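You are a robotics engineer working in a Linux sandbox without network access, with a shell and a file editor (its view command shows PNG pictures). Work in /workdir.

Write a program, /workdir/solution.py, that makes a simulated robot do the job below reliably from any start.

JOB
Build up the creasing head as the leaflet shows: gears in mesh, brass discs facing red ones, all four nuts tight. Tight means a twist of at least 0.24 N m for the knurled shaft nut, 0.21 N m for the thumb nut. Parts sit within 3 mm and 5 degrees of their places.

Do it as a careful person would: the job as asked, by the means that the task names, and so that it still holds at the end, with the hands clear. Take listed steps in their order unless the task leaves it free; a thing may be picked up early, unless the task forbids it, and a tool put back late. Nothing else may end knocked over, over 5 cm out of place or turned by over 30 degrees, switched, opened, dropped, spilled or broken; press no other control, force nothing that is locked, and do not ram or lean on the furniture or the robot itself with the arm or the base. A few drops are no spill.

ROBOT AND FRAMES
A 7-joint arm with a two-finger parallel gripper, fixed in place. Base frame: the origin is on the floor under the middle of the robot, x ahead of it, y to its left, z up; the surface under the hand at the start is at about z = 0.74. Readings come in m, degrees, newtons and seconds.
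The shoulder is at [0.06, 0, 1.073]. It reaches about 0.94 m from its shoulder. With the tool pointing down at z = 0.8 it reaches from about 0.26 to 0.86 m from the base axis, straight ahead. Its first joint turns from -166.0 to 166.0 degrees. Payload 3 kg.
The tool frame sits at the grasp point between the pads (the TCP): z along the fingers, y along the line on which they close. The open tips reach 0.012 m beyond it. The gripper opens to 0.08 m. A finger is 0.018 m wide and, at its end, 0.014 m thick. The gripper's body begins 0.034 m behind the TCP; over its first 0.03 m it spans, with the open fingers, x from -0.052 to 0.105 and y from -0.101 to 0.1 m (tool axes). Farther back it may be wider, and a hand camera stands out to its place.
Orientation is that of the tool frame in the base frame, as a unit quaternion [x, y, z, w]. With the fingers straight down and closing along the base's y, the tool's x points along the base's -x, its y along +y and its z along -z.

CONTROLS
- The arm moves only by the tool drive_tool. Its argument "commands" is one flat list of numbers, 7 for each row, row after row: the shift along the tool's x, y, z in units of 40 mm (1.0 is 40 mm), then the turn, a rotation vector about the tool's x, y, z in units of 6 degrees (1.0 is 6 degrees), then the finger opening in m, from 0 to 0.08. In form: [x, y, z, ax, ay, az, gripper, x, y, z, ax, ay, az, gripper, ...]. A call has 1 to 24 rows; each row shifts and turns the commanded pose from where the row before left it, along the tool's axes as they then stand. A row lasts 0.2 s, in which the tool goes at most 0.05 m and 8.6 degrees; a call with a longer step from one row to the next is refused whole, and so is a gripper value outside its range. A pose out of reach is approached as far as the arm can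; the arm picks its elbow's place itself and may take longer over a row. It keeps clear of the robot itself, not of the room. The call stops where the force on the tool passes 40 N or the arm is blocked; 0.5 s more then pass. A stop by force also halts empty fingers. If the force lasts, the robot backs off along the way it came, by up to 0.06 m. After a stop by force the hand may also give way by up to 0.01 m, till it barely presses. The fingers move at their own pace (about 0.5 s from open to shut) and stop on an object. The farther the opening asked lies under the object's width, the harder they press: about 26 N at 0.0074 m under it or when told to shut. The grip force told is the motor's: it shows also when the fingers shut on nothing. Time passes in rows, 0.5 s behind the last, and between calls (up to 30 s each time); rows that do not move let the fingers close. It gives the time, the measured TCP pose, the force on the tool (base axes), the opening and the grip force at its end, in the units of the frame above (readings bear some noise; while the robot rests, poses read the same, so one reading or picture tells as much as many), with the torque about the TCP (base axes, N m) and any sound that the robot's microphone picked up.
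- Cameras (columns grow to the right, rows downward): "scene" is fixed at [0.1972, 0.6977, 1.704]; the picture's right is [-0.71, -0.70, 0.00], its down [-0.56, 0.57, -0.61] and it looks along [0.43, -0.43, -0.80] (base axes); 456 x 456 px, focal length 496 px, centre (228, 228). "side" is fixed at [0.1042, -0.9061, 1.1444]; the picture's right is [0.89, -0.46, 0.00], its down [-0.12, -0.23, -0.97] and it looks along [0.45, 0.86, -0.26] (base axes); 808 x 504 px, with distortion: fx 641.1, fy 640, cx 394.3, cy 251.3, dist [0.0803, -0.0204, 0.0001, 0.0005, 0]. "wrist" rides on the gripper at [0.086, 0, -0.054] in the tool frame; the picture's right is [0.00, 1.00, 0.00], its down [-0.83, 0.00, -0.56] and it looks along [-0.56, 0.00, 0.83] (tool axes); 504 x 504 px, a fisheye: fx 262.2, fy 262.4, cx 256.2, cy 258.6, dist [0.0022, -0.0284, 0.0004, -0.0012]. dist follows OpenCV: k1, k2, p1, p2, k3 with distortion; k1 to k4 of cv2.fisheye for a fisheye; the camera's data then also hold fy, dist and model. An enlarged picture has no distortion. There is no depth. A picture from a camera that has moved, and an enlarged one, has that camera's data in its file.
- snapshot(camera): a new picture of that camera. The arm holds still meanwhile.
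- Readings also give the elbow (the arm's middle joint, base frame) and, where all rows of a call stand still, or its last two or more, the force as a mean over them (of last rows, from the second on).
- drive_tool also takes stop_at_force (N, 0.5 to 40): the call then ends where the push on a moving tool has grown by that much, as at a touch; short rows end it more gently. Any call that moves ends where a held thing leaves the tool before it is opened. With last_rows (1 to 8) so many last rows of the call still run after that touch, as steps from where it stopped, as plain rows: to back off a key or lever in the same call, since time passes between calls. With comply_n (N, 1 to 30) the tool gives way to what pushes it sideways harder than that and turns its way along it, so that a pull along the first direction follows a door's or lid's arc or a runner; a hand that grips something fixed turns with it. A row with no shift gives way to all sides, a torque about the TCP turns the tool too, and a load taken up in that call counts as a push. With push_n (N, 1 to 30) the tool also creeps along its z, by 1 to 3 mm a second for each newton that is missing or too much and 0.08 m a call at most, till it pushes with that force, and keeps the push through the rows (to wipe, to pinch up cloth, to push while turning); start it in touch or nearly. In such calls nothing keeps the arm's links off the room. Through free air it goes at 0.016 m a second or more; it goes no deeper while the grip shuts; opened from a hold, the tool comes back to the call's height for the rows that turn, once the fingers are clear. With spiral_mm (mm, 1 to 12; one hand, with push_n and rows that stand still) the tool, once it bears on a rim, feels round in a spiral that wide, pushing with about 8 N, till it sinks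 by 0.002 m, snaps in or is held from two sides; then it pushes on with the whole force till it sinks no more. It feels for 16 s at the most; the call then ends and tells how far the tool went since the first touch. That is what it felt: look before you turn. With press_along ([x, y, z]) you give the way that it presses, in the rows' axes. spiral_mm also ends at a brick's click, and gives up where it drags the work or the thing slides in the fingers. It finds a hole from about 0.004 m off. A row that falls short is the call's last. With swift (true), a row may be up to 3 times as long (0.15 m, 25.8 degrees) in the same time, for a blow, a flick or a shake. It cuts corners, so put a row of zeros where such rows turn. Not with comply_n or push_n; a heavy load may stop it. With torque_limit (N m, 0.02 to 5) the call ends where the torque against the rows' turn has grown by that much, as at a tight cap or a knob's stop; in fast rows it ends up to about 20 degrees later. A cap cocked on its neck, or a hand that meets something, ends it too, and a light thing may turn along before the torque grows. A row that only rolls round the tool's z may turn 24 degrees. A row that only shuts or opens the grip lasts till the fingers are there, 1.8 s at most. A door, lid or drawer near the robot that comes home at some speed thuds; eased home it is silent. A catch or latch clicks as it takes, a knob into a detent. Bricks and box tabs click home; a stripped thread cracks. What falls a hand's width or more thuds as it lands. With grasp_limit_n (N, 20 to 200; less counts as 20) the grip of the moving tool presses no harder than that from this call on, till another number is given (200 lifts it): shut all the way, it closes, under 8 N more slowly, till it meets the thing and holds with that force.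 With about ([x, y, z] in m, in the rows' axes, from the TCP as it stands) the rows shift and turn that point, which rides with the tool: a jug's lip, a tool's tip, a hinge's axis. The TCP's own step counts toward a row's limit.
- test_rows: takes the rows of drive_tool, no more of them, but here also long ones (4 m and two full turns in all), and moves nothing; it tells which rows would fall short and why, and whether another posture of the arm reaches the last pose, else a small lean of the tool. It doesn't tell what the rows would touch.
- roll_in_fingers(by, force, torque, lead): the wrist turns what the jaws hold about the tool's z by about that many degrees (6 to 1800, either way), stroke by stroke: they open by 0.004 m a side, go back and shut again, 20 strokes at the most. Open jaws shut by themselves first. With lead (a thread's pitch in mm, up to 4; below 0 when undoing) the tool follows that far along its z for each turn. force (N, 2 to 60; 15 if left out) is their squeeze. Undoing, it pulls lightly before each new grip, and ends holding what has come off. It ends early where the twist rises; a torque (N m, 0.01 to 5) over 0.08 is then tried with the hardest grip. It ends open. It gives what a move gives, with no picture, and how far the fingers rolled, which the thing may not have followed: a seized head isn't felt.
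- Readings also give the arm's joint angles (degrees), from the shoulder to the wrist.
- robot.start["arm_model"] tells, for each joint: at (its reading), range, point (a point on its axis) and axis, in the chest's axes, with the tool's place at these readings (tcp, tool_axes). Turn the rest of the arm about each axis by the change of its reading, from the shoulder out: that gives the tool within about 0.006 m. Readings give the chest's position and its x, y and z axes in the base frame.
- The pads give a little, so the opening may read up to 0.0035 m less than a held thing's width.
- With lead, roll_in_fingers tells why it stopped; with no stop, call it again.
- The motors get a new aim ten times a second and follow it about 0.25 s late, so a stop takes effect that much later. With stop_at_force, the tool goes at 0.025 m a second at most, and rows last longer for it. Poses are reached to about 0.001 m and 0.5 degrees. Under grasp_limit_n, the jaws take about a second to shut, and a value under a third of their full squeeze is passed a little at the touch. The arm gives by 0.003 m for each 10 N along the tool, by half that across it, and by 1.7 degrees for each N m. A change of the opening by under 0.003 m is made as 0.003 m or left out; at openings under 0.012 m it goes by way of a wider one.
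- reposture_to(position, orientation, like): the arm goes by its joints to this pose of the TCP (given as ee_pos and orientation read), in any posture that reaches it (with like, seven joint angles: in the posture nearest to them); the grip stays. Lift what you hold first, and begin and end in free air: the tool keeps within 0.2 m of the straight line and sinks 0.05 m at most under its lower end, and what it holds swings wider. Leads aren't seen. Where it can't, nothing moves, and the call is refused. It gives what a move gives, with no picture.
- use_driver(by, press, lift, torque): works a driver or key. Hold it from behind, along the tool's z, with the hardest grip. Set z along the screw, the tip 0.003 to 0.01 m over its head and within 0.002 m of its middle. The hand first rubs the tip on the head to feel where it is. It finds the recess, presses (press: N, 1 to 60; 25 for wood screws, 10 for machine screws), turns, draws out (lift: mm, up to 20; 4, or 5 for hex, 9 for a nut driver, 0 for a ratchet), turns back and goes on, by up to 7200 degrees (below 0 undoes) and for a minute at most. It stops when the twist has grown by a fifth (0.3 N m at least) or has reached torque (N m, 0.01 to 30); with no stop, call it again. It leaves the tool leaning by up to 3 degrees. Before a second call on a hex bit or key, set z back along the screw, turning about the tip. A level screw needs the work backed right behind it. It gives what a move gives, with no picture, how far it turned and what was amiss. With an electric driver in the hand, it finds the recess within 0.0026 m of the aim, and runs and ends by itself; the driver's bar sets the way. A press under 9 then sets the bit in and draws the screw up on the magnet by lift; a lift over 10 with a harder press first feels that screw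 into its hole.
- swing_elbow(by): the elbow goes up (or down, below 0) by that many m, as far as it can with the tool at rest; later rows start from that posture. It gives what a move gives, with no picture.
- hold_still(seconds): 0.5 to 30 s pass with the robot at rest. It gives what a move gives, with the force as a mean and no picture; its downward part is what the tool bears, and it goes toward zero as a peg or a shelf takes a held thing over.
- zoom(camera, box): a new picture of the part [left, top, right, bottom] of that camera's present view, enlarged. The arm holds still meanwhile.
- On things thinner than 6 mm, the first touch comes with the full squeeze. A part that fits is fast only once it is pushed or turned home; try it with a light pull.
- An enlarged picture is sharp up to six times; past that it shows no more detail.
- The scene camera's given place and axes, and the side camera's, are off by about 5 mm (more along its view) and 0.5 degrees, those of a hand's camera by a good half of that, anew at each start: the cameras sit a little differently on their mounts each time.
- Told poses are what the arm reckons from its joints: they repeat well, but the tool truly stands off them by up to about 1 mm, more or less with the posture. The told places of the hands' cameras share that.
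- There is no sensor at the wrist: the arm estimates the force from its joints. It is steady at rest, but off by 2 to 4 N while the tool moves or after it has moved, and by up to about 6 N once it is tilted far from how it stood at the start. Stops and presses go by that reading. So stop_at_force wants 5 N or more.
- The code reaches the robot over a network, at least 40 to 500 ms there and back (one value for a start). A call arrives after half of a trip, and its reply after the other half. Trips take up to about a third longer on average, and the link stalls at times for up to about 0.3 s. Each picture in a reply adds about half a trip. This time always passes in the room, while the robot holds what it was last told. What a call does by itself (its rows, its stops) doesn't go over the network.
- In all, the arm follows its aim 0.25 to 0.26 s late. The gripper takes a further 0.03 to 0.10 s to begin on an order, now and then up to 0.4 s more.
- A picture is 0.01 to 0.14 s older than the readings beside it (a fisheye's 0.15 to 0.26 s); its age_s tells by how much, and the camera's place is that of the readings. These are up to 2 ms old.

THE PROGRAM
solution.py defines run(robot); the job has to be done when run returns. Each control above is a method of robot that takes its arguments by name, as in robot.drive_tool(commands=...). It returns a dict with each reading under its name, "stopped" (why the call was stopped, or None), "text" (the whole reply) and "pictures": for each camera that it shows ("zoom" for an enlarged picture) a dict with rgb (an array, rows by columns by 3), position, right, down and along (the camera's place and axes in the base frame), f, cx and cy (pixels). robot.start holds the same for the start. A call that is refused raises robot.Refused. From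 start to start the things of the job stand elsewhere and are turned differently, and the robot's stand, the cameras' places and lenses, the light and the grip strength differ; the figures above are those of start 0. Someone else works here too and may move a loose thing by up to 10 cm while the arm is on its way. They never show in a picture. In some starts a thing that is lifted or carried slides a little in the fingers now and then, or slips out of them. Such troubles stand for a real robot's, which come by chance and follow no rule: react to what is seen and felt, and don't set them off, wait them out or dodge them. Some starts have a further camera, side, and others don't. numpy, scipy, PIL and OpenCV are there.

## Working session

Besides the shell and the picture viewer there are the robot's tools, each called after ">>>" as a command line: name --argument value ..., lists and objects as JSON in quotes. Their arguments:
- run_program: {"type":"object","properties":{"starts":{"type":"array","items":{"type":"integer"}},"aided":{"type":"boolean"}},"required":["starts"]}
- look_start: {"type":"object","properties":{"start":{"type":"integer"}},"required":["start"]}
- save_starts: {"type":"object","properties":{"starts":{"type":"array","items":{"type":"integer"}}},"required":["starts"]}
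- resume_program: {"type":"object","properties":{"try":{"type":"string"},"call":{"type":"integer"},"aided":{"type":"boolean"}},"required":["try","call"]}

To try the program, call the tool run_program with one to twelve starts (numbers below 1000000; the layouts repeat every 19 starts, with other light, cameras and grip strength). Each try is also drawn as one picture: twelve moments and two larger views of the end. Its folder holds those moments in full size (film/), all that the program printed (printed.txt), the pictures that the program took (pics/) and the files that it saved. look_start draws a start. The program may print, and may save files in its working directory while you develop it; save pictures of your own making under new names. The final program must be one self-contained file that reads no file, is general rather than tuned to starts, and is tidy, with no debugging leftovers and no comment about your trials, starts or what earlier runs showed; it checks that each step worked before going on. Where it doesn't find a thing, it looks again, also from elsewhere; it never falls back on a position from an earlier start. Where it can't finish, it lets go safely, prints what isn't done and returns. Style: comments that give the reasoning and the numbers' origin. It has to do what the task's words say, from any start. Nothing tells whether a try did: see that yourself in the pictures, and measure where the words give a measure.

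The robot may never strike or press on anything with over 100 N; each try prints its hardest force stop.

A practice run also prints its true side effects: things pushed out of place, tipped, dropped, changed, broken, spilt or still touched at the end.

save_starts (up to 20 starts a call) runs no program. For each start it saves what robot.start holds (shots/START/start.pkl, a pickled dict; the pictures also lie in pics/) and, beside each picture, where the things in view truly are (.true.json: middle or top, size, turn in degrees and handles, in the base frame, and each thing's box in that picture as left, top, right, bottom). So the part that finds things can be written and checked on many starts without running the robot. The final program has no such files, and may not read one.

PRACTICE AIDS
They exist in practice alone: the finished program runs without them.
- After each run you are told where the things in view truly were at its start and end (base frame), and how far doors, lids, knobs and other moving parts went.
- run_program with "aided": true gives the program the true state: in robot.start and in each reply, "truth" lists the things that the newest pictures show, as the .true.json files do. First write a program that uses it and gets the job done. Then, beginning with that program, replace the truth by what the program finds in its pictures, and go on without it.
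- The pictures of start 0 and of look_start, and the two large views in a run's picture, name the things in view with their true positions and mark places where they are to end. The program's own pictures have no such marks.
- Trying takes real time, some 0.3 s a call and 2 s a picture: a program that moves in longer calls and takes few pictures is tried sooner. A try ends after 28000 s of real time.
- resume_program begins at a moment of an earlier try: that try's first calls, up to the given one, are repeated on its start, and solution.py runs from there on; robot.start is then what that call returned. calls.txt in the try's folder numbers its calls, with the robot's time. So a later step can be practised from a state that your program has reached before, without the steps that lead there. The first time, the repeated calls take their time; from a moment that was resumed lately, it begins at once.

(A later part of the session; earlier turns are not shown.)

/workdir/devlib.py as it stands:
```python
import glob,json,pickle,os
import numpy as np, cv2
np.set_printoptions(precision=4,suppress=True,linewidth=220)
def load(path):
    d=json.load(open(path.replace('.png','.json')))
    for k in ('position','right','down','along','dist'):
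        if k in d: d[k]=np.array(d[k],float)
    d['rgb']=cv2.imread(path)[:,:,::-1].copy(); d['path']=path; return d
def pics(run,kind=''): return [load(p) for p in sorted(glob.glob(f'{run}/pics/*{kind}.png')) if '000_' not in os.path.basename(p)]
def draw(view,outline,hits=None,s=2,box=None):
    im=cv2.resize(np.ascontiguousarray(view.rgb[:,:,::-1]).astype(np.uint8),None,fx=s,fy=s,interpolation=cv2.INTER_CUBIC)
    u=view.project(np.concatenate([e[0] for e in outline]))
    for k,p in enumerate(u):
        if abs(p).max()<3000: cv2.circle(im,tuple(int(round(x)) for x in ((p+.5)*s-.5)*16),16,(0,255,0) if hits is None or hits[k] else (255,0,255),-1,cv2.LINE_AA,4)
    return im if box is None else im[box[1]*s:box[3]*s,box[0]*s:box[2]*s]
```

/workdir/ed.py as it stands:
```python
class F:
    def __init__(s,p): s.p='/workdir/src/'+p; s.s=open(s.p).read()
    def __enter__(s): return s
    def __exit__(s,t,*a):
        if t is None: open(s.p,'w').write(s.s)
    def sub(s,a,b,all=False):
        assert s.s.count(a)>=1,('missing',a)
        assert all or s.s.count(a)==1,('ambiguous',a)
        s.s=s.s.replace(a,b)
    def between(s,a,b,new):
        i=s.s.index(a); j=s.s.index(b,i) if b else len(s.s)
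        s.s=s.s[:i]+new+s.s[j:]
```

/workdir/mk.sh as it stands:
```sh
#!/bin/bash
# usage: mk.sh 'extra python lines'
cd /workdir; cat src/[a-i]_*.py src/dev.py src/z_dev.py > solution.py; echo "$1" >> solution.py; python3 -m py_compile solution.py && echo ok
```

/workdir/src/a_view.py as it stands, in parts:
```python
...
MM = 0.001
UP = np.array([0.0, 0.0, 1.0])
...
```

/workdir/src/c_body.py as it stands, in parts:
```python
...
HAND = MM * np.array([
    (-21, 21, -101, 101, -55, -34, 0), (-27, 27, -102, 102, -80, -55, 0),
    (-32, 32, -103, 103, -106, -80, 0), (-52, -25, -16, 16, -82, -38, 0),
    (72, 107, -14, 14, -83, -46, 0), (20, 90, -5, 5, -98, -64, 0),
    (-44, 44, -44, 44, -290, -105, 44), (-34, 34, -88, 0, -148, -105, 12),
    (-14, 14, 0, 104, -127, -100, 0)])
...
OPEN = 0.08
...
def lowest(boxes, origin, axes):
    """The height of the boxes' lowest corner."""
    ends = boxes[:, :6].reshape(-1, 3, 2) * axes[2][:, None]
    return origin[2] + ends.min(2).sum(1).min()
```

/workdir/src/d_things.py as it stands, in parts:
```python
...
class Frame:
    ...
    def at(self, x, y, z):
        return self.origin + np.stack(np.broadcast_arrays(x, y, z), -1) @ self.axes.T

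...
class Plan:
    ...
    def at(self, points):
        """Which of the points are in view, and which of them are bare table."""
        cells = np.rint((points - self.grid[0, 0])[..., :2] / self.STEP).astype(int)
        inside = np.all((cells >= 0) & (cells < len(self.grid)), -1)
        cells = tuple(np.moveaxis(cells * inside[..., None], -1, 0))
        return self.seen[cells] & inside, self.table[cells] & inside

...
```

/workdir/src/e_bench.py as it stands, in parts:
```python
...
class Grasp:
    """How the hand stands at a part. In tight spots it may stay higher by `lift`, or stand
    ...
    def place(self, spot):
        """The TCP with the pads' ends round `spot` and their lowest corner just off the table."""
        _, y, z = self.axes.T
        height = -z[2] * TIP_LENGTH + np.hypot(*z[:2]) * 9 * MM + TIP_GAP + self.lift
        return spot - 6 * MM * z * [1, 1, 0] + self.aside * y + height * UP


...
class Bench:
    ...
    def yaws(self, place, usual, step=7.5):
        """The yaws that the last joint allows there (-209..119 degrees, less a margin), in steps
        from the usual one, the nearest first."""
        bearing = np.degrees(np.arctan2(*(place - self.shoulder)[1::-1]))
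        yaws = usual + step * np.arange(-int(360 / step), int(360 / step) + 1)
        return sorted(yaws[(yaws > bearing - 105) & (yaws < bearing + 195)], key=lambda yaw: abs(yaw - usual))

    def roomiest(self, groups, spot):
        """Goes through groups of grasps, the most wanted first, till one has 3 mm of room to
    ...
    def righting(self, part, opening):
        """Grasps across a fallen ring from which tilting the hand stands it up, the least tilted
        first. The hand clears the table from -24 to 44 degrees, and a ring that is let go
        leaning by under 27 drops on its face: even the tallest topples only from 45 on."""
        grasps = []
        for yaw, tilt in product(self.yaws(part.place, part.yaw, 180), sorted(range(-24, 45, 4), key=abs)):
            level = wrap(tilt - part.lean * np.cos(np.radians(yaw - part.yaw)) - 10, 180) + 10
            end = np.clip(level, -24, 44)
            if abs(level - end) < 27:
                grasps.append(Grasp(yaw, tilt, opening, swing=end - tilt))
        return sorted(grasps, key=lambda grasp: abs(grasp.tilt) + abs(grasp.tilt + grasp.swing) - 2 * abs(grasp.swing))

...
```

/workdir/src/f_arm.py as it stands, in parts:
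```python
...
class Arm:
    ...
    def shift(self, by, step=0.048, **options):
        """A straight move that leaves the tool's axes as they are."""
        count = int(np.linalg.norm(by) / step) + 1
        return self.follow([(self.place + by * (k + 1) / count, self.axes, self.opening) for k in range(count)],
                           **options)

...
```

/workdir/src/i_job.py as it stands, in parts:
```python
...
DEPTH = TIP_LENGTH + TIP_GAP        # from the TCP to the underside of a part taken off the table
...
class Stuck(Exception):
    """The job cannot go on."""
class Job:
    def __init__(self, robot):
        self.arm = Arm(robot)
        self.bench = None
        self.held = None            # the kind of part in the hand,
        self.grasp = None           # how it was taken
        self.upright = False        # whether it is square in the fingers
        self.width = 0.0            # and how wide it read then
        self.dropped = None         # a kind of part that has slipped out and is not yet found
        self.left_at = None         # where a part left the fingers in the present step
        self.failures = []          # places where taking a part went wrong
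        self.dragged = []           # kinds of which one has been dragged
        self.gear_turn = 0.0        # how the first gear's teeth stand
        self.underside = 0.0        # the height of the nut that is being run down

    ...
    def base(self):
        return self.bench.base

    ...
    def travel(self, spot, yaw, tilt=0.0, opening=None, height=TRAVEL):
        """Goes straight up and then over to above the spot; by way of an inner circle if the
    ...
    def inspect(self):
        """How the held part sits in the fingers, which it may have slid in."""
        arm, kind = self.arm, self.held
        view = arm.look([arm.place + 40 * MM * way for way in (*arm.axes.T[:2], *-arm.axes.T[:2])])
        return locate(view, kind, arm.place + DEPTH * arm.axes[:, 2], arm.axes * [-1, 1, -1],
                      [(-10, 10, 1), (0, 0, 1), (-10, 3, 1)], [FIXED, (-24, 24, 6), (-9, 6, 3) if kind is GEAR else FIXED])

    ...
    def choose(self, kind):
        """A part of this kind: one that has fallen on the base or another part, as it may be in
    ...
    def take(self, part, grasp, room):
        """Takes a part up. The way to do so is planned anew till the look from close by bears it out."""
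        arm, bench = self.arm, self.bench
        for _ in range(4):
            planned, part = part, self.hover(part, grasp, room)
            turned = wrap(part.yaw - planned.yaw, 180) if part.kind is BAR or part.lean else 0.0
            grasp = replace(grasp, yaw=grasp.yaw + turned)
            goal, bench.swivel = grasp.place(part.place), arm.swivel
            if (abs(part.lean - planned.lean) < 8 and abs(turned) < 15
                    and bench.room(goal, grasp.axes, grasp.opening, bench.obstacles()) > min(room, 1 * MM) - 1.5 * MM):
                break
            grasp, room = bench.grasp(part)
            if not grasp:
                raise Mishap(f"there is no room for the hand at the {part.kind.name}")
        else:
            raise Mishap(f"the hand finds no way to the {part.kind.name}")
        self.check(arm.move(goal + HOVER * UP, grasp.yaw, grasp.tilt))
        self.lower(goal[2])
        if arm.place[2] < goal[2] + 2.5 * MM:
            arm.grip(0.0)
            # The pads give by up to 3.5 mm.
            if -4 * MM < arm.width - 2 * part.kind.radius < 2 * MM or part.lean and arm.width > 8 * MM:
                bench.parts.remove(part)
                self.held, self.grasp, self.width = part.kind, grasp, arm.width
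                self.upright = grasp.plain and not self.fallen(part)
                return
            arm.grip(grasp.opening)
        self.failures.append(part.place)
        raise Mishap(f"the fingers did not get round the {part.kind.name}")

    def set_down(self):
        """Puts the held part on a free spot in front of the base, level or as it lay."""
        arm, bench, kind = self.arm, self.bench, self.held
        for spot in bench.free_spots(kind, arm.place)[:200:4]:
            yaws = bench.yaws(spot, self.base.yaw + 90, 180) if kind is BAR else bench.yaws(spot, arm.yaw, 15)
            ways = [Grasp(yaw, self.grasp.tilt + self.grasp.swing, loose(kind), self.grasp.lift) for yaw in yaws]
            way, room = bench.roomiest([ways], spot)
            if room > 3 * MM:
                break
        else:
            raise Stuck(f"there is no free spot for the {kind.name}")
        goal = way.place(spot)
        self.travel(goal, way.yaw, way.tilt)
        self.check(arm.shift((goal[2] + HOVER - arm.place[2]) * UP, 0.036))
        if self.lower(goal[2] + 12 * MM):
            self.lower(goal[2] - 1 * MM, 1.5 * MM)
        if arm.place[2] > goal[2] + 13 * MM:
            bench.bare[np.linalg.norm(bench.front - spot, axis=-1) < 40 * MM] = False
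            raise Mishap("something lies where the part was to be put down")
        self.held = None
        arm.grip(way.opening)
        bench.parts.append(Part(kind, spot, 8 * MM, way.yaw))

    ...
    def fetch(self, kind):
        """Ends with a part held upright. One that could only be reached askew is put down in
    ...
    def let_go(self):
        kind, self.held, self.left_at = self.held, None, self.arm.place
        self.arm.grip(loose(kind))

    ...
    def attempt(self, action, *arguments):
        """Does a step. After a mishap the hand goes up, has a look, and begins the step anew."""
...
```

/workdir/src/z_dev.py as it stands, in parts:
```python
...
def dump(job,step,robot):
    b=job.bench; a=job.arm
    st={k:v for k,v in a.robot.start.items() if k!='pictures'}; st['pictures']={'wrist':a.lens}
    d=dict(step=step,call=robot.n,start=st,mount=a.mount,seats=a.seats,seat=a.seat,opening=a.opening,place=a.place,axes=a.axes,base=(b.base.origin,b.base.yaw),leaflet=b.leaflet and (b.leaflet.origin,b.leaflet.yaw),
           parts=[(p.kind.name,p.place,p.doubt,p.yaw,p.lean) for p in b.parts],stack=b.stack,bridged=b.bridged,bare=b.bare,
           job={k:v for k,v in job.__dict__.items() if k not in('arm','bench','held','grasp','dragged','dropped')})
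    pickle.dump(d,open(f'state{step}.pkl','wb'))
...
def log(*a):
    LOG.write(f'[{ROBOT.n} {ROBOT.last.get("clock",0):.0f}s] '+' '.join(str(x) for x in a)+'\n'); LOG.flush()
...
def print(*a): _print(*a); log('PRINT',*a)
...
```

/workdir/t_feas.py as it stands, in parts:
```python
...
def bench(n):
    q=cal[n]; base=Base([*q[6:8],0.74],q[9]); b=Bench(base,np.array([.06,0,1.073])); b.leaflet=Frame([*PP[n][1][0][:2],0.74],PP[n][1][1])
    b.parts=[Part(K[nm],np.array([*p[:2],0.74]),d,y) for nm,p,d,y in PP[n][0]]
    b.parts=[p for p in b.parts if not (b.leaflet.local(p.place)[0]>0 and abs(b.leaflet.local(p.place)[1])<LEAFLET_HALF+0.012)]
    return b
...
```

```bash
cd /workdir && sed -n 341,700p src/i_job.py
```

```text
                break
        else:
            raise Stuck(f"there is no free spot for the {kind.name}")
        goal = way.place(spot)
        self.travel(goal, way.yaw, way.tilt)
        self.check(arm.shift((goal[2] + HOVER - arm.place[2]) * UP, 0.036))
        if self.lower(goal[2] + 12 * MM):
            self.lower(goal[2] - 1 * MM, 1.5 * MM)
        if arm.place[2] > goal[2] + 13 * MM:
            bench.bare[np.linalg.norm(bench.front - spot, axis=-1) < 40 * MM] = False
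            raise Mishap("something lies where the part was to be put down")
        self.held = None
        arm.grip(way.opening)
        bench.parts.append(Part(kind, spot, 8 * MM, way.yaw))

    def drag(self, part, trail):
        """Draws a part along a trail with a fingertip on its top."""
        arm, bench = self.arm, self.bench
        self.dragged.append(part.kind)
        for _ in range(3):
            part = self.hover(part, trail[0][0], 0.0)
            bench.swivel, points = arm.swivel, bench.obstacles(without=part)
            poses = [(touch.place(part.place + by), touch.axes, touch.opening) for touch, by in trail]
            poses = list(takewhile(lambda pose: bench.room(*pose, points) > LEAST_ROOM, poses))
            if len(poses) > 2:
                break
            trail = bench.drag(part)
            if not trail:
                raise Mishap(f"there is no room for a fingertip on the {part.kind.name}")
        else:
            raise Mishap(f"the fingertip finds no way to the {part.kind.name}")
        start = poses[0][0]
        self.check(arm.move(start + HOVER * UP, trail[0][0].yaw, trail[0][0].tilt))
        # The arm gives, so aiming 4.5 mm too low makes a press of about 12 N; the pad grips better than the table.
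        press = -4.5 * MM * UP
        if not self.lower(start[2] + 4 * MM):
            raise Mishap(f"something is in the way over the {part.kind.name}")
        arm.shift(start + press - arm.place, 1.5 * MM)
        arm.follow([(place + press, axes, opening) for place, axes, opening in poses[1:]], stop_at_force=20)
        part.place, part.doubt = part.place + trail[len(poses) - 1][1], 8 * MM
        self.check(arm.shift(HOVER * UP, 0.02))
        self.look_round()

    def get_at(self, part, grasp, room):
        """Takes a part, or drags it to a better place. A grasp that eats into the margins is
        only made where dragging has been tried or cannot be done. Tells whether there was a way."""
        wanted = LEAST_ROOM if part.kind in self.dragged else 0.0
        trail = None if room > wanted else self.bench.drag(part)
        if trail:
            self.drag(part, trail)
        elif grasp:
            self.take(part, grasp, room)
        return bool(trail or grasp)

    def make_room(self):
        """Brings parts into the open that the hand could hardly take once the stacks have grown."""
        bench, left = self.bench, []
        for _ in range(12):
            if self.held:
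                self.set_down()
            bench.swivel = 0.0
            cramped = [part for part in bench.parts if part not in left and bench.built_up(part).grasp(part)[1] < 1 * MM]
            if not cramped:
                return
            if not self.get_at(cramped[0], *bench.grasp(cramped[0])):
                left.append(cramped[0])

    def fetch(self, kind):
        """Ends with a part held upright. One that could only be reached askew is put down in
        the open and taken anew."""
        for _ in range(6):
            if self.held and not (self.held is kind and self.upright):
                self.set_down()
            if self.held:
                return
            if not self.get_at(*self.choose(kind)):
                raise Stuck(f"the hand cannot get at the {kind.name}")
        raise Mishap(f"the {kind.name} could not be taken upright")

    def present(self, kind, seat, yaw, crooked):
        """Fetches a part and holds it over its seat. Gives the middle of its underside in the
        tool's axes, and how it is turned. More tilt than `crooked` calls for a new grasp."""
        self.fetch(kind)
        self.travel(seat, yaw)
        seen = self.inspect()
        (ahead, _, higher), (_, tilted, turned) = seen.shift, seen.turns
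        if seen.share < SURE or abs(tilted) > crooked:
            self.upright = False
            raise Mishap(f"the {kind.name} has slid in the fingers")
        return np.array([-ahead - kind.height / 2 * np.sin(np.radians(tilted)), 0, DEPTH - higher]), turned

    def line_up(self, foot, offset, yaw):
        """Brings the held part's underside straight over a point, and then down to it."""
        arm, goal = self.arm, foot - facing(yaw) @ offset
        self.check(arm.move(np.array([*goal[:2], arm.place[2]]), yaw, 0.0))
        self.check(arm.shift((goal[2] - arm.place[2]) * UP, 0.02))

    def let_go(self):
        kind, self.held, self.left_at = self.held, None, self.arm.place
        self.arm.grip(loose(kind))

    # ------------------------------------------------------------ the steps
    def thread_ring(self, kind, side, seat):
        """Threads a ring on a shaft as far as the hand can go; it slides down the rest."""
        yaw = self.base.yaw + 90
        offset, turned = self.present(kind, seat, yaw, 4.0)
        if kind is GEAR and side > 0:
            yaw += wrap(TOOTH / 2 - self.gear_turn - turned, TOOTH)
        self.line_up(self.base.at(0, side * SHAFT_Y, SHAFT_TOP + 6 * MM), offset, yaw)
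        if not self.lower(max(self.table + RELEASE, seat[2] + offset[2] + 2 * MM)):
            raise Mishap(f"the {kind.name} did not go over the shaft")
        self.let_go()
        return self.behold(kind, seat)

    def put_ring(self, kind, side):
        seat = self.base.at(0, side * SHAFT_Y, self.bench.stack[side])
        seen = self.look_for_lost(kind, seat) or self.thread_ring(kind, side, seat)
        if kind is GEAR and side > 0:
            # Where teeth have landed on teeth, a roll of either gear lets the upper one drop in.
            for roll in ((-1, 26 * MM, 1), (1, 34 * MM, 1), (-1, 26 * MM, -1), (1, 34 * MM, -1)):
                if not seated(seen):
                    self.roll_gear(*roll)
                    seen = self.behold(kind, seat)
        if not seated(seen):
            raise Stuck(f"the {kind.name} has not gone down to its seat")
        self.gear_turn = seen.turns[2]
        self.bench.stack[side] += kind.height

    def roll_gear(self, side, height, way):
        """Rolls a gear on its shaft by a tooth, with a fingertip's edge as the rack. The hand leans
        back from the shafts, and its middle stands in the gap between shaft and post."""
        arm, base, opening, stroke = self.arm, self.base, 53 * MM, 10 * MM
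        edge = np.array([-9 * MM, -side * (opening / 2 + 7 * MM), TIP_LENGTH])
        points = self.bench.obstacles()
        points = points[np.linalg.norm(points - base.at(0, side * SHAFT_Y, height), axis=1) > GEAR.radius + 8 * MM]

        def place(tilt, ahead, along):
            return base.at(ahead - GEAR.radius, side * SHAFT_Y + way * along, height) - facing(base.yaw, tilt) @ edge

        def room(tilt):
            return min(self.bench.room(place(tilt, 0, along), facing(base.yaw, tilt), opening, points)
                       for along in (-stroke / 2, stroke / 2))

        tilt = max((-24, -28, -20), key=lambda tilt: min(room(tilt), 0))
        start = place(tilt, -7 * MM, -stroke / 2)
        self.travel(start, base.yaw, tilt, opening)
        self.check(arm.shift((start[2] + HOVER - arm.place[2]) * UP, 0.02))
        self.check(self.lower(start[2]))
        self.check(arm.move(start))
        arm.shift(11 * MM * base.axes[:, 0], 1 * MM, stop_at_force=6)
        arm.shift(1 * MM * base.axes[:, 0])
        arm.shift(way * stroke * base.axes[:, 1], 1.5 * MM, stop_at_force=15)
        self.check(arm.shift(-8 * MM * base.axes[:, 0]))

    def lay_bar(self, seat):
        yaw = self.base.yaw + 90
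        offset, _ = self.present(BAR, seat, yaw, 2.5)
        self.line_up(self.base.at(0, 0, STUD_TOP + 8 * MM), offset, yaw)
        self.lower(seat[2] + offset[2] - 2 * MM, 1.5 * MM)
        if self.arm.place[2] - offset[2] > seat[2] + 4 * MM:
            raise Mishap("the bar did not go over the studs")
        self.let_go()
        return self.behold(BAR, seat)

    def put_bar(self):
        seat = self.base.at(0, 0, POST_TOP)
        if not seated(self.look_for_lost(BAR, seat) or self.lay_bar(seat)):
            raise Stuck("the bar does not lie on the posts")
        self.bench.bridged = True

    def stroke_start(self, thread, side):
        """A nut's seat, and the yaw at which each stroke begins. On a shaft, the palm has to swing
        between the posts; on a stud only the last joint's range counts."""
        seat = self.base.at(0, side * thread.y, thread.seat)
        return seat, (self.base.yaw + 90 if thread is ON_SHAFT else self.arm.bearing(seat) + 45) + thread.swing

    def start_nut(self, thread, side):
        """Sets a nut on its thread and turns it in till a light pull no longer lifts it."""
        arm, sweep = self.arm, 2 * thread.swing
        seat, first = self.stroke_start(thread, side)
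        if self.look_for_lost(thread.nut, seat):
            return
        offset, _ = self.present(thread.nut, seat, first, 2.5)
        start = self.table + thread.start + offset[2]
        # The camera is least sure along its line of sight, so that is the way to try other places.
        for nudge in (0, 1.3 * MM, -2.6 * MM):
            offset[0] += nudge
            self.line_up(seat + (thread.tip - thread.seat + 5 * MM) * UP, offset, first)
            if self.lower(start + 4 * MM, 2.5 * MM):
                self.lower(start - 4 * MM, 1 * MM)
            if arm.place[2] < start + 2.5 * MM:
                break
            self.check(arm.shift((self.table + thread.tip + offset[2] + 5 * MM - arm.place[2]) * UP, 0.01))
        else:
            raise Mishap(f"the {thread.nut.name} did not go over the tip")
        touch = arm.place[2] - offset[2]
        feed = thread.pitch * sweep / 360
        poses = []
        for share in np.linspace(0, 1, int(sweep / 8) + 2):
            axes = facing(first - share * sweep)
            poses.append((np.array([*seat[:2], touch - 1.5 * MM - share * feed]) - axes @ offset, axes, 0.0))
        self.check(arm.follow(poses))
        low = arm.reading["ee_pos"][2]
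        arm.shift(4 * MM * UP, 1.1 * MM)
        arm.rest()
        risen = arm.reading["ee_pos"][2] - low
        arm.shift(-2.5 * MM * UP)
        self.check()
        if risen > 1.5 * MM:
            raise Mishap(f"the thread did not take the {thread.nut.name}")
        self.let_go()
        self.underside = low - offset[2]

    def wind_back(self, thread, seat, first):
        """Brings the open fingers round the nut at the start of a stroke."""
        arm = self.arm
        self.check(arm.roll(arm.yaw - first))
        self.check(arm.move(np.array([*seat[:2], max(self.underside, seat[2]) + DEPTH]), first, 0.0))

    def run_down(self, thread, seat, first):
        """Turns the nut stroke by stroke till the twist rises near its seat; farther up, a rise is
        only the reading's noise. Gives up 3 mm after it should have got there."""
        arm = self.arm
        while self.underside > seat[2] - 3 * MM:
            self.wind_back(thread, seat, first)
            arm.grip(0.0)
            free = arm.roll(2 * thread.swing, torque_limit=0.3)
            arm.grip(loose(thread.nut))
            self.underside -= thread.pitch * thread.swing / 180
            if not free and self.underside < seat[2] + 1.5 * MM:
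                return

    def tighten(self, thread):
        """Turns on by 90 degrees, so that the pads end up sliding round the nut, and gives the
        twist that it has stood. One reading is unsure by up to 0.08 N m, so this is the best mean
        of three, less what the open hand reads; and a rise in the last steps does not count."""
        arm = self.arm

        def twists(steps):
            return [(arm.roll(3), arm.twist)[1] for _ in range(steps)]

        slack = [arm.twist] + twists(1)
        arm.grip(0.0)
        wound = twists(30)
        arm.grip(loose(thread.nut))
        slack += [arm.twist] + twists(2)
        return np.convolve(wound[:-6], np.ones(3) / 3, "valid").max() - np.mean(slack)

    def screw_nut(self, thread, side):
        """Runs a started nut down and tightens it, till it is both seen at its seat and felt tight."""
        arm, nut = self.arm, thread.nut
        seat, first = self.stroke_start(thread, side)
        seen = self.behold(nut, seat) if np.linalg.norm(arm.place - seat) > 40 * MM else None
        for _ in range(6):
            if seen:
                self.underside = seen.place[2]
                self.travel(seat, first, opening=loose(nut))
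                self.check(self.lower(max(self.underside, seat[2]) + DEPTH))
            self.run_down(thread, seat, first)
            self.wind_back(thread, seat, first)
            twist = self.tighten(thread)
            seen = self.behold(nut, seat)
            if seated(seen, 1.5 * MM) and twist > thread.twist + 0.02:
                return
        raise Stuck(f"the {nut.name} does not get tight")

    def steps(self):
        """The steps in the leaflet's order: what each is called, and the call that does it."""
        sides = {-1: "by the red label", 1: "by the yellow label"}

        def nuts(thread):
            return [(f"{verb} the {thread.nut.name} {sides[side]}", action, thread, side)
                    for side in sides for verb, action in (("start", self.start_nut), ("tighten", self.screw_nut))]

        rings = [(f"put a {kind.name} on the shaft {sides[side]}", self.put_ring, kind, side)
                 for layer in LAYERS for side, kind in zip(sides, layer)]
        return ([("find the parts", self.survey), ("make room", self.make_room)] + rings
                + nuts(ON_SHAFT) + [("lay the bridge bar on", self.put_bar)] + nuts(ON_STUD))

    def attempt(self, action, *arguments):
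        """Does a step. After a mishap the hand goes up, has a look, and begins the step anew."""
        self.left_at = None
        for _ in range(10):
            try:
                return action(*arguments)
            except Mishap as mishap:
                print(f"Trying again: {mishap}.")
            with suppress(Mishap):
                self.rise()
            if not self.held:
                self.arm.grip(OPEN)
                if not self.dropped:
                    self.look_round()
        raise Stuck("too many attempts went wrong")

    def withdraw(self):
        """Puts down what is still held, and takes the hand up and away from the work."""
        if self.bench:
            for _ in range(3):
                with suppress(Mishap, Stuck):
                    if self.held:
                        self.set_down()
            with suppress(Mishap):
                self.travel(self.base.at(-0.18, 0, 0), self.base.yaw, height=0.3)


def run(robot):
    job = Job(robot)
    steps = job.steps()
    try:
        while steps:
            job.attempt(*steps[0][1:])
            steps.pop(0)
        print("The creasing head is built up, and its four nuts are tight.")
    except (Stuck, robot.Refused) as reason:
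        print(f"Stopped: {reason}. Not done: " + "; ".join(step[0] for step in steps) + ".")
    with suppress(robot.Refused):
        job.withdraw()
```

```bash
cd /workdir && cat >> src/z_dev.py <<'EOF'
def topple(job,kind):
    part,grasp,room=job.choose(kind); bench=job.bench
    if not (grasp and grasp.plain): job.fetch(kind); job.set_down(); part=bench.parts[-1]
    ways=[Grasp(yaw,-24,min(2*kind.radius+16*MM,OPEN)) for yaw in bench.yaws(part.place,job.base.yaw+90)]
    grasp,room=bench.roomiest([ways],part.place)
    if room<1*MM:
        job.fetch(kind); job.set_down(); part=bench.parts[-1]
        ways=[Grasp(yaw,-24,min(2*kind.radius+16*MM,OPEN)) for yaw in bench.yaws(part.place,job.base.yaw+90)]
        grasp,room=bench.roomiest([ways],part.place)
    job.take(part,grasp,room); job.grasp=replace(job.grasp,swing=68); job.set_down(); bench.parts.pop()
    job.dropped,job.left_at=kind,job.arm.place
def drop_at(job,kind,x,y,z):
    job.fetch(kind); job.travel(job.base.at(x,y,0),job.base.yaw+90); job.arm.shift((job.table+z+DEPTH-job.arm.place[2])*UP,0.02)
    job.let_go(); job.dropped=kind
def recover(job,kind):
    def once():
        job.fetch(kind); job.travel(job.base.at(-0.1,0,0),job.base.yaw+90); job.inspect(); job.set_down()
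    job.attempt(once)
def trial(job,items):
    for f,kind,*a in items:
        log('#### ',f.__name__,kind.name,a)
        try: job.attempt(f,job,kind,*a); log('#### recover'); recover(job,kind)
        except Stuck as e: print('STUCK',e)
EOF
./mk.sh 'LAST=0
def HOOK(job): trial(job,[(topple,YELLOW),(topple,GREEN),(topple,BLUE),(topple,THUMB_NUT),(drop_at,YELLOW,-0.2,0.1,0.15)])' && python3 t_feas.py 2>&1 | tail -30
```

```text
ok
```

```bash
cd /workdir && cat t_feas.py; cat summ.py
```

```text
from lib import *
PP=pickle.load(open('parts.pkl','rb')); K={k.name:k for k in RINGS+(BAR,)}
def bench(n):
    q=cal[n]; base=Base([*q[6:8],0.74],q[9]); b=Bench(base,np.array([.06,0,1.073])); b.leaflet=Frame([*PP[n][1][0][:2],0.74],PP[n][1][1])
    b.parts=[Part(K[nm],np.array([*p[:2],0.74]),d,y) for nm,p,d,y in PP[n][0]]
    b.parts=[p for p in b.parts if not (b.leaflet.local(p.place)[0]>0 and abs(b.leaflet.local(p.place)[1])<LEAFLET_HALF+0.012)]
    return b
def txt(b,g,r): return 'NONE' if g is None else f'{g.yaw-b.base.yaw:.0f},{g.tilt}{"L" if g.lift else ""}{"A" if g.aside else ""},{r*1000:.0f}'
if __name__=='__main__':
  for n in map(int,sys.argv[1:]):
    b=bench(n); out=[]; t0=time.time(); c=0
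    for p in b.parts:
        res=[]
        for top in (WASHER_TOP,0.148):
            b.stack={-1:top,1:top}; b.bridged=top>0.1 and p.kind is THUMB_NUT
            res.append(b.grasp(p))
        if any(g is None or g.lift or r<0.001 for g,r in res):
            out.append(f"{p.kind.name.split()[-2]}{(b.base.local(p.place)[:2]*1000).round().astype(int).tolist()} "+'/'.join(txt(b,*x) for x in res))
        c+=res[1][0] is None or not res[1][0].plain
    print(n,f'{time.time()-t0:.0f}s staged',c,'; '.join(out),flush=True)
import sys,re,glob,numpy as np
for run in sys.argv[1:]:
  for d in sorted(glob.glob(f'/workdir/runs/{run}*')):
    try: L=open(d+'/log.txt').read().splitlines()
    except FileNotFoundError: continue
    sh={'hover':[],'inspect':[],'behold':[],'absent':[]}; ab=False; ev=[]; tw=[]; zs=[]; tilt=[]; dx=[]; dz=[]; nz=[]
    for l in L:
        if 'absent:' in l: ab=True; continue
        m=re.search(r'(hover|inspect|behold) (.*) share ([\d.]+) \[(.*?)\] \[(.*?)\]',l)
        if m:
            o=[float(x) for x in m[4].split(',')]; a=[float(x) for x in m[5].split(',')]
            k='absent' if ab and m[1]=='behold' else m[1]; sh[k].append((float(m[3]),m[2].split()[-2]))
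            if k=='behold': zs.append(o[2])
            if k=='inspect': tilt.append(a[0]); dx.append(o[0]); dz.append(o[2])
        else: ab=False
        if re.search(r'PRINT|drag |roll_gear|search|Traceback',l): ev.append(l[:150])
        if ' tighten ' in l and '==' not in l: tw.append(l.split()[3])
        if 'start_nut' in l: nz.append(l.split()[-1][2:])
    print(d.split('/')[-1],'twist',*tw,'| start',*nz,'| z %.1f..%.1f'%(min(zs,default=0),max(zs,default=0)),'| held tilt %.1f..%.1f x %.1f..%.1f z %.1f..%.1f'%(min(tilt,default=0),max(tilt,default=0),min(dx,default=0),max(dx,default=0),min(dz,default=0),max(dz,default=0)))
    print('   ',' | '.join(k+' '+' '.join(f'{s:.2f}{n[:3]}' for s,n in sorted(v,reverse=k=='absent')[:3]) for k,v in sh.items() if v))
    for e in ev: print('    ',e)
```

>>> run_program --starts '[1,7,10]'

```text
start 1: the program ran to its end; ended at 151 s after 66 calls; force stops 0; side effects: ch knob r is still touched; picture: runs/026_start1/film.png
truly, at the start (base frame, m): drive gear middle [0.739, 0.246, 0.746], turned 169.0 degrees; short blue spacer middle [0.683, -0.176, 0.746], turned -97.0 degrees; brass creasing disc middle [0.784, 0.119, 0.747], turned -132.0 degrees; long yellow spacer middle [0.841, -0.032, 0.754], turned -84.0 degrees; brass creasing disc middle [0.575, 0.298, 0.747], turned -147.0 degrees; medium green spacer middle [0.809, 0.044, 0.75], turned 171.0 degrees; brass creasing disc middle [0.614, 0.128, 0.747], turned -146.0 degrees; drive gear middle [0.51, 0.154, 0.746], turned -99.0 degrees; short blue spacer middle [0.799, -0.19, 0.746], turned 101.0 degrees; red grooved disc middle [0.863, -0.226, 0.747], turned -85.0 degrees; long yellow spacer middle [0.543, 0.465, 0.754], turned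 -124.0 degrees; red grooved disc middle [0.459, -0.287, 0.747], turned -21.0 degrees; medium green spacer middle [0.741, 0.38, 0.75], turned 135.0 degrees; red grooved disc middle [0.571, -0.076, 0.747], turned 51.0 degrees; bridge bar middle [0.488, 0.036, 0.746], turned -173.0 degrees; knurled shaft nut middle [0.401, -0.133, 0.747], turned -40.0 degrees
truly, at the end (base frame, m): drive gear middle [0.739, 0.246, 0.746], turned 169.0 degrees; short blue spacer middle [0.683, -0.183, 0.746], turned -96.0 degrees; brass creasing disc middle [0.784, 0.119, 0.747], turned -132.0 degrees; long yellow spacer middle [0.57, -0.156, 0.754], turned -85.0 degrees; brass creasing disc middle [0.575, 0.298, 0.747], turned -147.0 degrees; medium green spacer middle [0.809, 0.044, 0.75], turned 171.0 degrees; brass creasing disc middle [0.614, 0.128, 0.747], turned -146.0 degrees; drive gear middle [0.51, 0.154, 0.746], turned -99.0 degrees; short blue spacer middle [0.799, -0.19, 0.746], turned 101.0 degrees; red grooved disc middle [0.863, -0.226, 0.747], turned -85.0 degrees; long yellow spacer middle [0.543, 0.465, 0.754], turned -124.0 degrees; red grooved disc middle [0.459, -0.287, 0.747], turned -21.0 degrees; medium green spacer middle [0.735, 0.373, 0.75], turned 136.0 degrees; red grooved disc middle [0.571, -0.076, 0.747], turned 51.0 degrees; bridge bar middle [0.488, 0.036, 0.746], turned -173.0 degrees; knurled shaft nut middle [0.401, -0.133, 0.747], turned -40.0 degrees
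STUCK there is no free spot for the long yellow spacer
STUCK there is no free spot for the medium green spacer
STUCK there is no free spot for the short blue spacer
STUCK there is no free spot for the thumb nut
STUCK there is no free spot for the thumb nut
done 1 sim 151s real 144s

start 7: the program ran to its end; ended at 121 s after 61 calls; force stops 0; side effects: ch knob r is still touched; picture: runs/026_start7/film.png
truly, at the start (base frame, m): drive gear middle [0.519, 0.346, 0.746], turned -38.0 degrees; short blue spacer middle [0.704, -0.284, 0.746], turned 88.0 degrees; brass creasing disc middle [0.746, 0.251, 0.747], turned 36.0 degrees; long yellow spacer middle [0.768, 0.185, 0.754], turned 2.0 degrees; brass creasing disc middle [0.551, 0.465, 0.747], turned -136.0 degrees; medium green spacer middle [0.425, -0.178, 0.75], turned -126.0 degrees; brass creasing disc middle [0.573, 0.197, 0.747], turned -35.0 degrees; drive gear middle [0.73, 0.541, 0.746], turned 158.0 degrees; short blue spacer middle [0.696, -0.127, 0.746], turned -81.0 degrees; red grooved disc middle [0.547, -0.145, 0.747], turned 59.0 degrees; long yellow spacer middle [0.745, 0.34, 0.754], turned 93.0 degrees; red grooved disc middle [0.571, -0.228, 0.747], turned 41.0 degrees; medium green spacer middle [0.679, 0.282, 0.75], turned -113.0 degrees; red grooved disc middle [0.815, -0.206, 0.747], turned -71.0 degrees; bridge bar middle [0.489, -0.03, 0.746], turned -29.0 degrees; knurled shaft nut middle [0.749, -0.124, 0.747], turned 82.0 degrees
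truly, at the end (base frame, m): drive gear middle [0.519, 0.346, 0.746], turned -38.0 degrees; short blue spacer middle [0.697, -0.288, 0.746], turned 88.0 degrees; brass creasing disc middle [0.746, 0.251, 0.747], turned 36.0 degrees; long yellow spacer middle [0.768, 0.185, 0.754], turned 2.0 degrees; brass creasing disc middle [0.551, 0.465, 0.747], turned -136.0 degrees; medium green spacer middle [0.425, -0.178, 0.75], turned -126.0 degrees; brass creasing disc middle [0.573, 0.197, 0.747], turned -35.0 degrees; drive gear middle [0.73, 0.541, 0.746], turned 158.0 degrees; short blue spacer middle [0.696, -0.127, 0.746], turned -81.0 degrees; red grooved disc middle [0.547, -0.145, 0.747], turned 59.0 degrees; long yellow spacer middle [0.795, 0.309, 0.754], turned 58.0 degrees; red grooved disc middle [0.571, -0.228, 0.747], turned 41.0 degrees; medium green spacer middle [0.679, 0.281, 0.75], turned -113.0 degrees; red grooved disc middle [0.815, -0.206, 0.747], turned -71.0 degrees; bridge bar middle [0.489, -0.03, 0.746], turned -29.0 degrees; knurled shaft nut middle [0.749, -0.124, 0.747], turned 82.0 degrees
STUCK there is no free spot for the long yellow spacer
Trying again: the long yellow spacer slipped out of the fingers.
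STUCK there is no free spot for the medium green spacer
STUCK there is no free spot for the short blue spacer
STUCK there is no free spot for the thumb nut
STUCK there is no free spot for the thumb nut
done 1 sim 121s real 122s

start 10: the program ran to its end; ended at 122 s after 53 calls; force stops 0; side effects: ch knob r is still touched; picture: runs/026_start10/film.png
truly, at the start (base frame, m): drive gear middle [0.713, 0.367, 0.746], turned 153.0 degrees; short blue spacer middle [0.561, -0.289, 0.746], turned 105.0 degrees; brass creasing disc middle [0.637, 0.088, 0.747], turned -82.0 degrees; long yellow spacer middle [0.722, -0.251, 0.754], turned -134.0 degrees; brass creasing disc middle [0.431, 0.166, 0.747], turned -43.0 degrees; medium green spacer middle [0.573, -0.346, 0.75], turned -14.0 degrees; brass creasing disc middle [0.822, 0.102, 0.747], turned -145.0 degrees; drive gear middle [0.6, -0.113, 0.746], turned 64.0 degrees; short blue spacer middle [0.746, -0.512, 0.746], turned -76.0 degrees; red grooved disc middle [0.657, -0.394, 0.747], turned -111.0 degrees; long yellow spacer middle [0.747, 0.144, 0.754], turned 64.0 degrees; red grooved disc middle [0.854, -0.162, 0.747], turned 67.0 degrees; medium green spacer middle [0.842, 0.361, 0.75], turned 10.0 degrees; red grooved disc middle [0.64, -0.25, 0.747], turned -18.0 degrees; bridge bar middle [0.498, -0.133, 0.746], turned 84.0 degrees; knurled shaft nut middle [0.82, -0.25, 0.747], turned -94.0 degrees
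truly, at the end (base frame, m): drive gear middle [0.713, 0.367, 0.746], turned 153.0 degrees; short blue spacer middle [0.598, -0.402, 0.746], turned 101.0 degrees; brass creasing disc middle [0.637, 0.088, 0.747], turned -82.0 degrees; long yellow spacer middle [0.722, -0.251, 0.754], turned -134.0 degrees; brass creasing disc middle [0.431, 0.166, 0.747], turned -43.0 degrees; medium green spacer middle [0.572, -0.345, 0.75], turned -14.0 degrees; brass creasing disc middle [0.822, 0.102, 0.747], turned -145.0 degrees; drive gear middle [0.6, -0.113, 0.746], turned 64.0 degrees; short blue spacer middle [0.746, -0.512, 0.746], turned -76.0 degrees; red grooved disc middle [0.657, -0.394, 0.747], turned -111.0 degrees; long yellow spacer middle [0.745, 0.143, 0.754], turned 64.0 degrees; red grooved disc middle [0.854, -0.162, 0.747], turned 67.0 degrees; medium green spacer middle [0.842, 0.361, 0.75], turned 10.0 degrees; red grooved disc middle [0.64, -0.25, 0.747], turned -18.0 degrees; bridge bar middle [0.498, -0.133, 0.746], turned 84.0 degrees; knurled shaft nut middle [0.82, -0.25, 0.747], turned -94.0 degrees
STUCK there is no free spot for the long yellow spacer
STUCK there is no free spot for the medium green spacer
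STUCK there is no free spot for the short blue spacer
STUCK there is no free spot for the thumb nut
STUCK there is no free spot for the thumb nut
done 1 sim 122s real 119s
```

```bash
cd /workdir && cat lib.py | head -30; python3 - <<'EOF'
from lib import *
for t in range(-32,57,4):
    g=Grasp(0,t); print(t, round((lowest(HAND,g.place(np.zeros(3)),g.axes)-0.006)*1000,1), end=' | ')
EOF
grep -n "choose\|take\|FALLEN\|find_dropped\|PRINT" runs/026_start7/log.txt | cut -c1-170
```

```text
from devlib import *; from mont import mont
import sys
for f in sorted(glob.glob('/workdir/src/[a-i]_*.py')): exec(open(f).read())
cal=pickle.load(open('/workdir/cal.pkl','rb'))
KINDS={k.name:k for k in RINGS+(BAR,)}
MP=np.array([0.0862,0,-0.0541]); MA=Rotation.from_matrix([[0,1,0],[-0.8268,0,-0.5626],[-0.5626,0,0.8268]]).as_matrix()
def tool(v):
    axes=v.told_axes.T@MA; return v.told_eye-axes@MP,axes
def show(v,kind,s,sc=1):
    o=[(s.place+e[0]@s.axes.T,) for e in outline_of(kind,(v.eye-s.place)@s.axes)]
    return draw(v,o,None,sc)
def getfit(path):
    d=pickle.load(open(path,'rb')); v=View(d['picture']); v.eye=d['eye']; v.axes=d['axes']; d['view']=v; d['K']=KINDS[d['kind']]
    if 'off' in d:
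        off=d['off']; d['guess']=d['place']; d['place'],d['paxes']=d['place']+d['paxes']@off[:3],d['paxes']@Rotation.from_euler('YZ',off[3:],degrees=True).as_matrix()
    d['s']=Sighting(d['place'],d['paxes'],None,None,d['share']); d['path']=path
    return d
def crop(d,s=None,size=400,overlay=True,gain=1.0):
    v=d['view']; s=s or d['s']; k=d['K']; P=np.concatenate([s.place+e[0]@s.axes.T for e in outline_of(k,(v.eye-s.place)@s.axes)])
    u=v.project(P); u=u[u[:,0]>-1e3]; c=(u.min(0)+u.max(0))/2; h=np.ptp(u,axis=0).max()*0.62; f=size/2/h
    M=np.array([[f,0,size/2-f*c[0]],[0,f,size/2-f*c[1]]]); im=cv2.warpAffine(np.clip(v.rgb[:,:,::-1]*gain,0,255).astype(np.uint8),M,(size,size),flags=cv2.INTER_CUBIC)
    if overlay:
        for p in u: cv2.circle(im,tuple(int(x) for x in (M@[*p,1])*16),16,(0,255,0),-1,cv2.LINE_AA,4)
    cv2.putText(im,f"{os.path.basename(d['path'])[:-4]} {s.share:.2f}",(3,14),0,0.45,(0,255,255),1)
    return im
def state(path):
    d=pickle.load(open(path,'rb')); b=Bench(Base(*d['base']),np.array([.06,0,1.073])); b.leaflet=d['leaflet'] and Frame(*d['leaflet']); b.parts=[Part(KINDS[n],*r) for n,*r in d['parts']]
    b.stack=d['stack']; b.bridged=d['bridged']; b.bare=d['bare']; return b
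-32 -6.4 | -28 1.6 | -24 9.5 | -20 17.4 | -16 25.2 | -12 32.8 | -8 40.3 | -4 41.5 | 0 42.5 | 4 41.5 | 8 40.0 | 12 36.4 | 16 32.7 | 20 28.7 | 24 24.6 | 28 20.3 | 32 15.9 | 36 11.4 | 40 6.9 | 44 2.2 | 48 -2.4 | 52 -7.1 | 56 -11.8 | 4:[22 41s] choose long yellow spacer at [85.1, 290.5] doubt 6.1 yaw 90 tilt 0 op 44 lift 0 aside 0 swing 0 room 5.0
6:[30 63s] take width 0.0276 grip 23.9 z 0.7567 F [-0.8 -1.2 -0.6] swivel -6
7:[30 63s] PRINT STUCK there is no free spot for the long yellow spacer
9:[30 63s] choose medium green spacer at [16.2, 236.2] doubt 1.5 yaw 90 tilt 0 op 44 lift 0 aside 0 swing 0 room 5.0
10:[31 64s] PRINT Trying again: the long yellow spacer slipped out of the fingers.
11:[36 69s]   FALLEN long yellow spacer share 0.90 [135.6, 258.9, 0.0] yaw 148 lean 90 4s
12:[36 69s] find_dropped 
13:[36 69s] choose medium green spacer at [18.6, 232.4] doubt 2.5 yaw 90 tilt 0 op 44 lift 0 aside 0 swing 0 room 5.0
15:[43 87s] take width 0.0273 grip 24.1 z 0.7563 F [-0.1 -0.5  1.1] swivel -5
16:[43 87s] PRINT STUCK there is no free spot for the medium green spacer
18:[43 87s] choose short blue spacer at [43.8, -335.6] doubt 7.0 yaw 90 tilt 0 op 44 lift 0 aside 0 swing 0 room 5.0
20:[51 101s] take width 0.0273 grip 23.8 z 0.7563 F [-1.9 -1.2  0. ] swivel -9
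21:[51 101s] PRINT STUCK there is no free spot for the short blue spacer
23:[51 101s] choose thumb nut at [-142.9, -401.5] doubt 3.4 yaw 90 tilt 0 op 44 lift 0 aside 0 swing 0 room 5.0
25:[59 114s] take width 0.027 grip 23.6 z 0.7562 F [-0.6 -0.8  0.4] swivel -11
26:[59 114s] PRINT STUCK there is no free spot for the thumb nut
28:[59 114s] PRINT STUCK there is no free spot for the thumb nut
```

```bash
cd /workdir && python3 - <<'EOF'
from ed import F
with F('src/e_bench.py') as f:
    f.sub("The hand clears the table from -24 to 44 degrees","The hand clears the table from -26 to 42 degrees")
    f.sub("sorted(range(-24, 45, 4), key=abs)","sorted(range(-26, 43, 4), key=abs)")
    f.sub("np.clip(level, -24, 44)","np.clip(level, -26, 42)")
with F('src/i_job.py') as f:
    f.sub("""        self.grasp = None           # how it was taken
""","""        self.source = None          # where it lay,
        self.grasp = None           # how it was taken,
""")
    f.sub("self.held, self.grasp, self.width = part.kind, grasp, arm.width","self.held, self.source, self.grasp, self.width = part.kind, part.place, grasp, arm.width")
    f.sub('''            raise Stuck(f"there is no free spot for the {kind.name}")
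''','''            spot, way = self.source, self.grasp
''')
    f.sub('"""Puts the held part on a free spot in front of the base, level or as it lay."""','"""Puts the held part on a free spot in front of the base, or else back where it lay."""')
with F('src/z_dev.py') as f:
    f.sub("'held','grasp','dragged','dropped'","'held','grasp','dragged','dropped'") if False else None
EOF
sed -i 's/Grasp(yaw,-24,/Grasp(yaw,-26,/g' src/z_dev.py
./mk.sh 'LAST=0
def HOOK(job): trial(job,[(topple,YELLOW),(topple,GREEN),(topple,BLUE),(topple,THUMB_NUT),(drop_at,YELLOW,-0.2,0.1,0.15)])'; (python3 t_feas.py $(seq 0 18) > feas.txt 2>&1 &)
```

```text
okTraceback (most recent call last):
  File "<stdin>", line 2, in <module>
  File "/workdir/ed.py", line 2, in __init__
    def __init__(s,p): s.p='/workdir/src/'+p; s.s=open(s.p).read()
                                                  ~~~~^^^^^
FileNotFoundError: [Errno 2] No such file or directory: '/workdir/src/src/e_bench.py'
```

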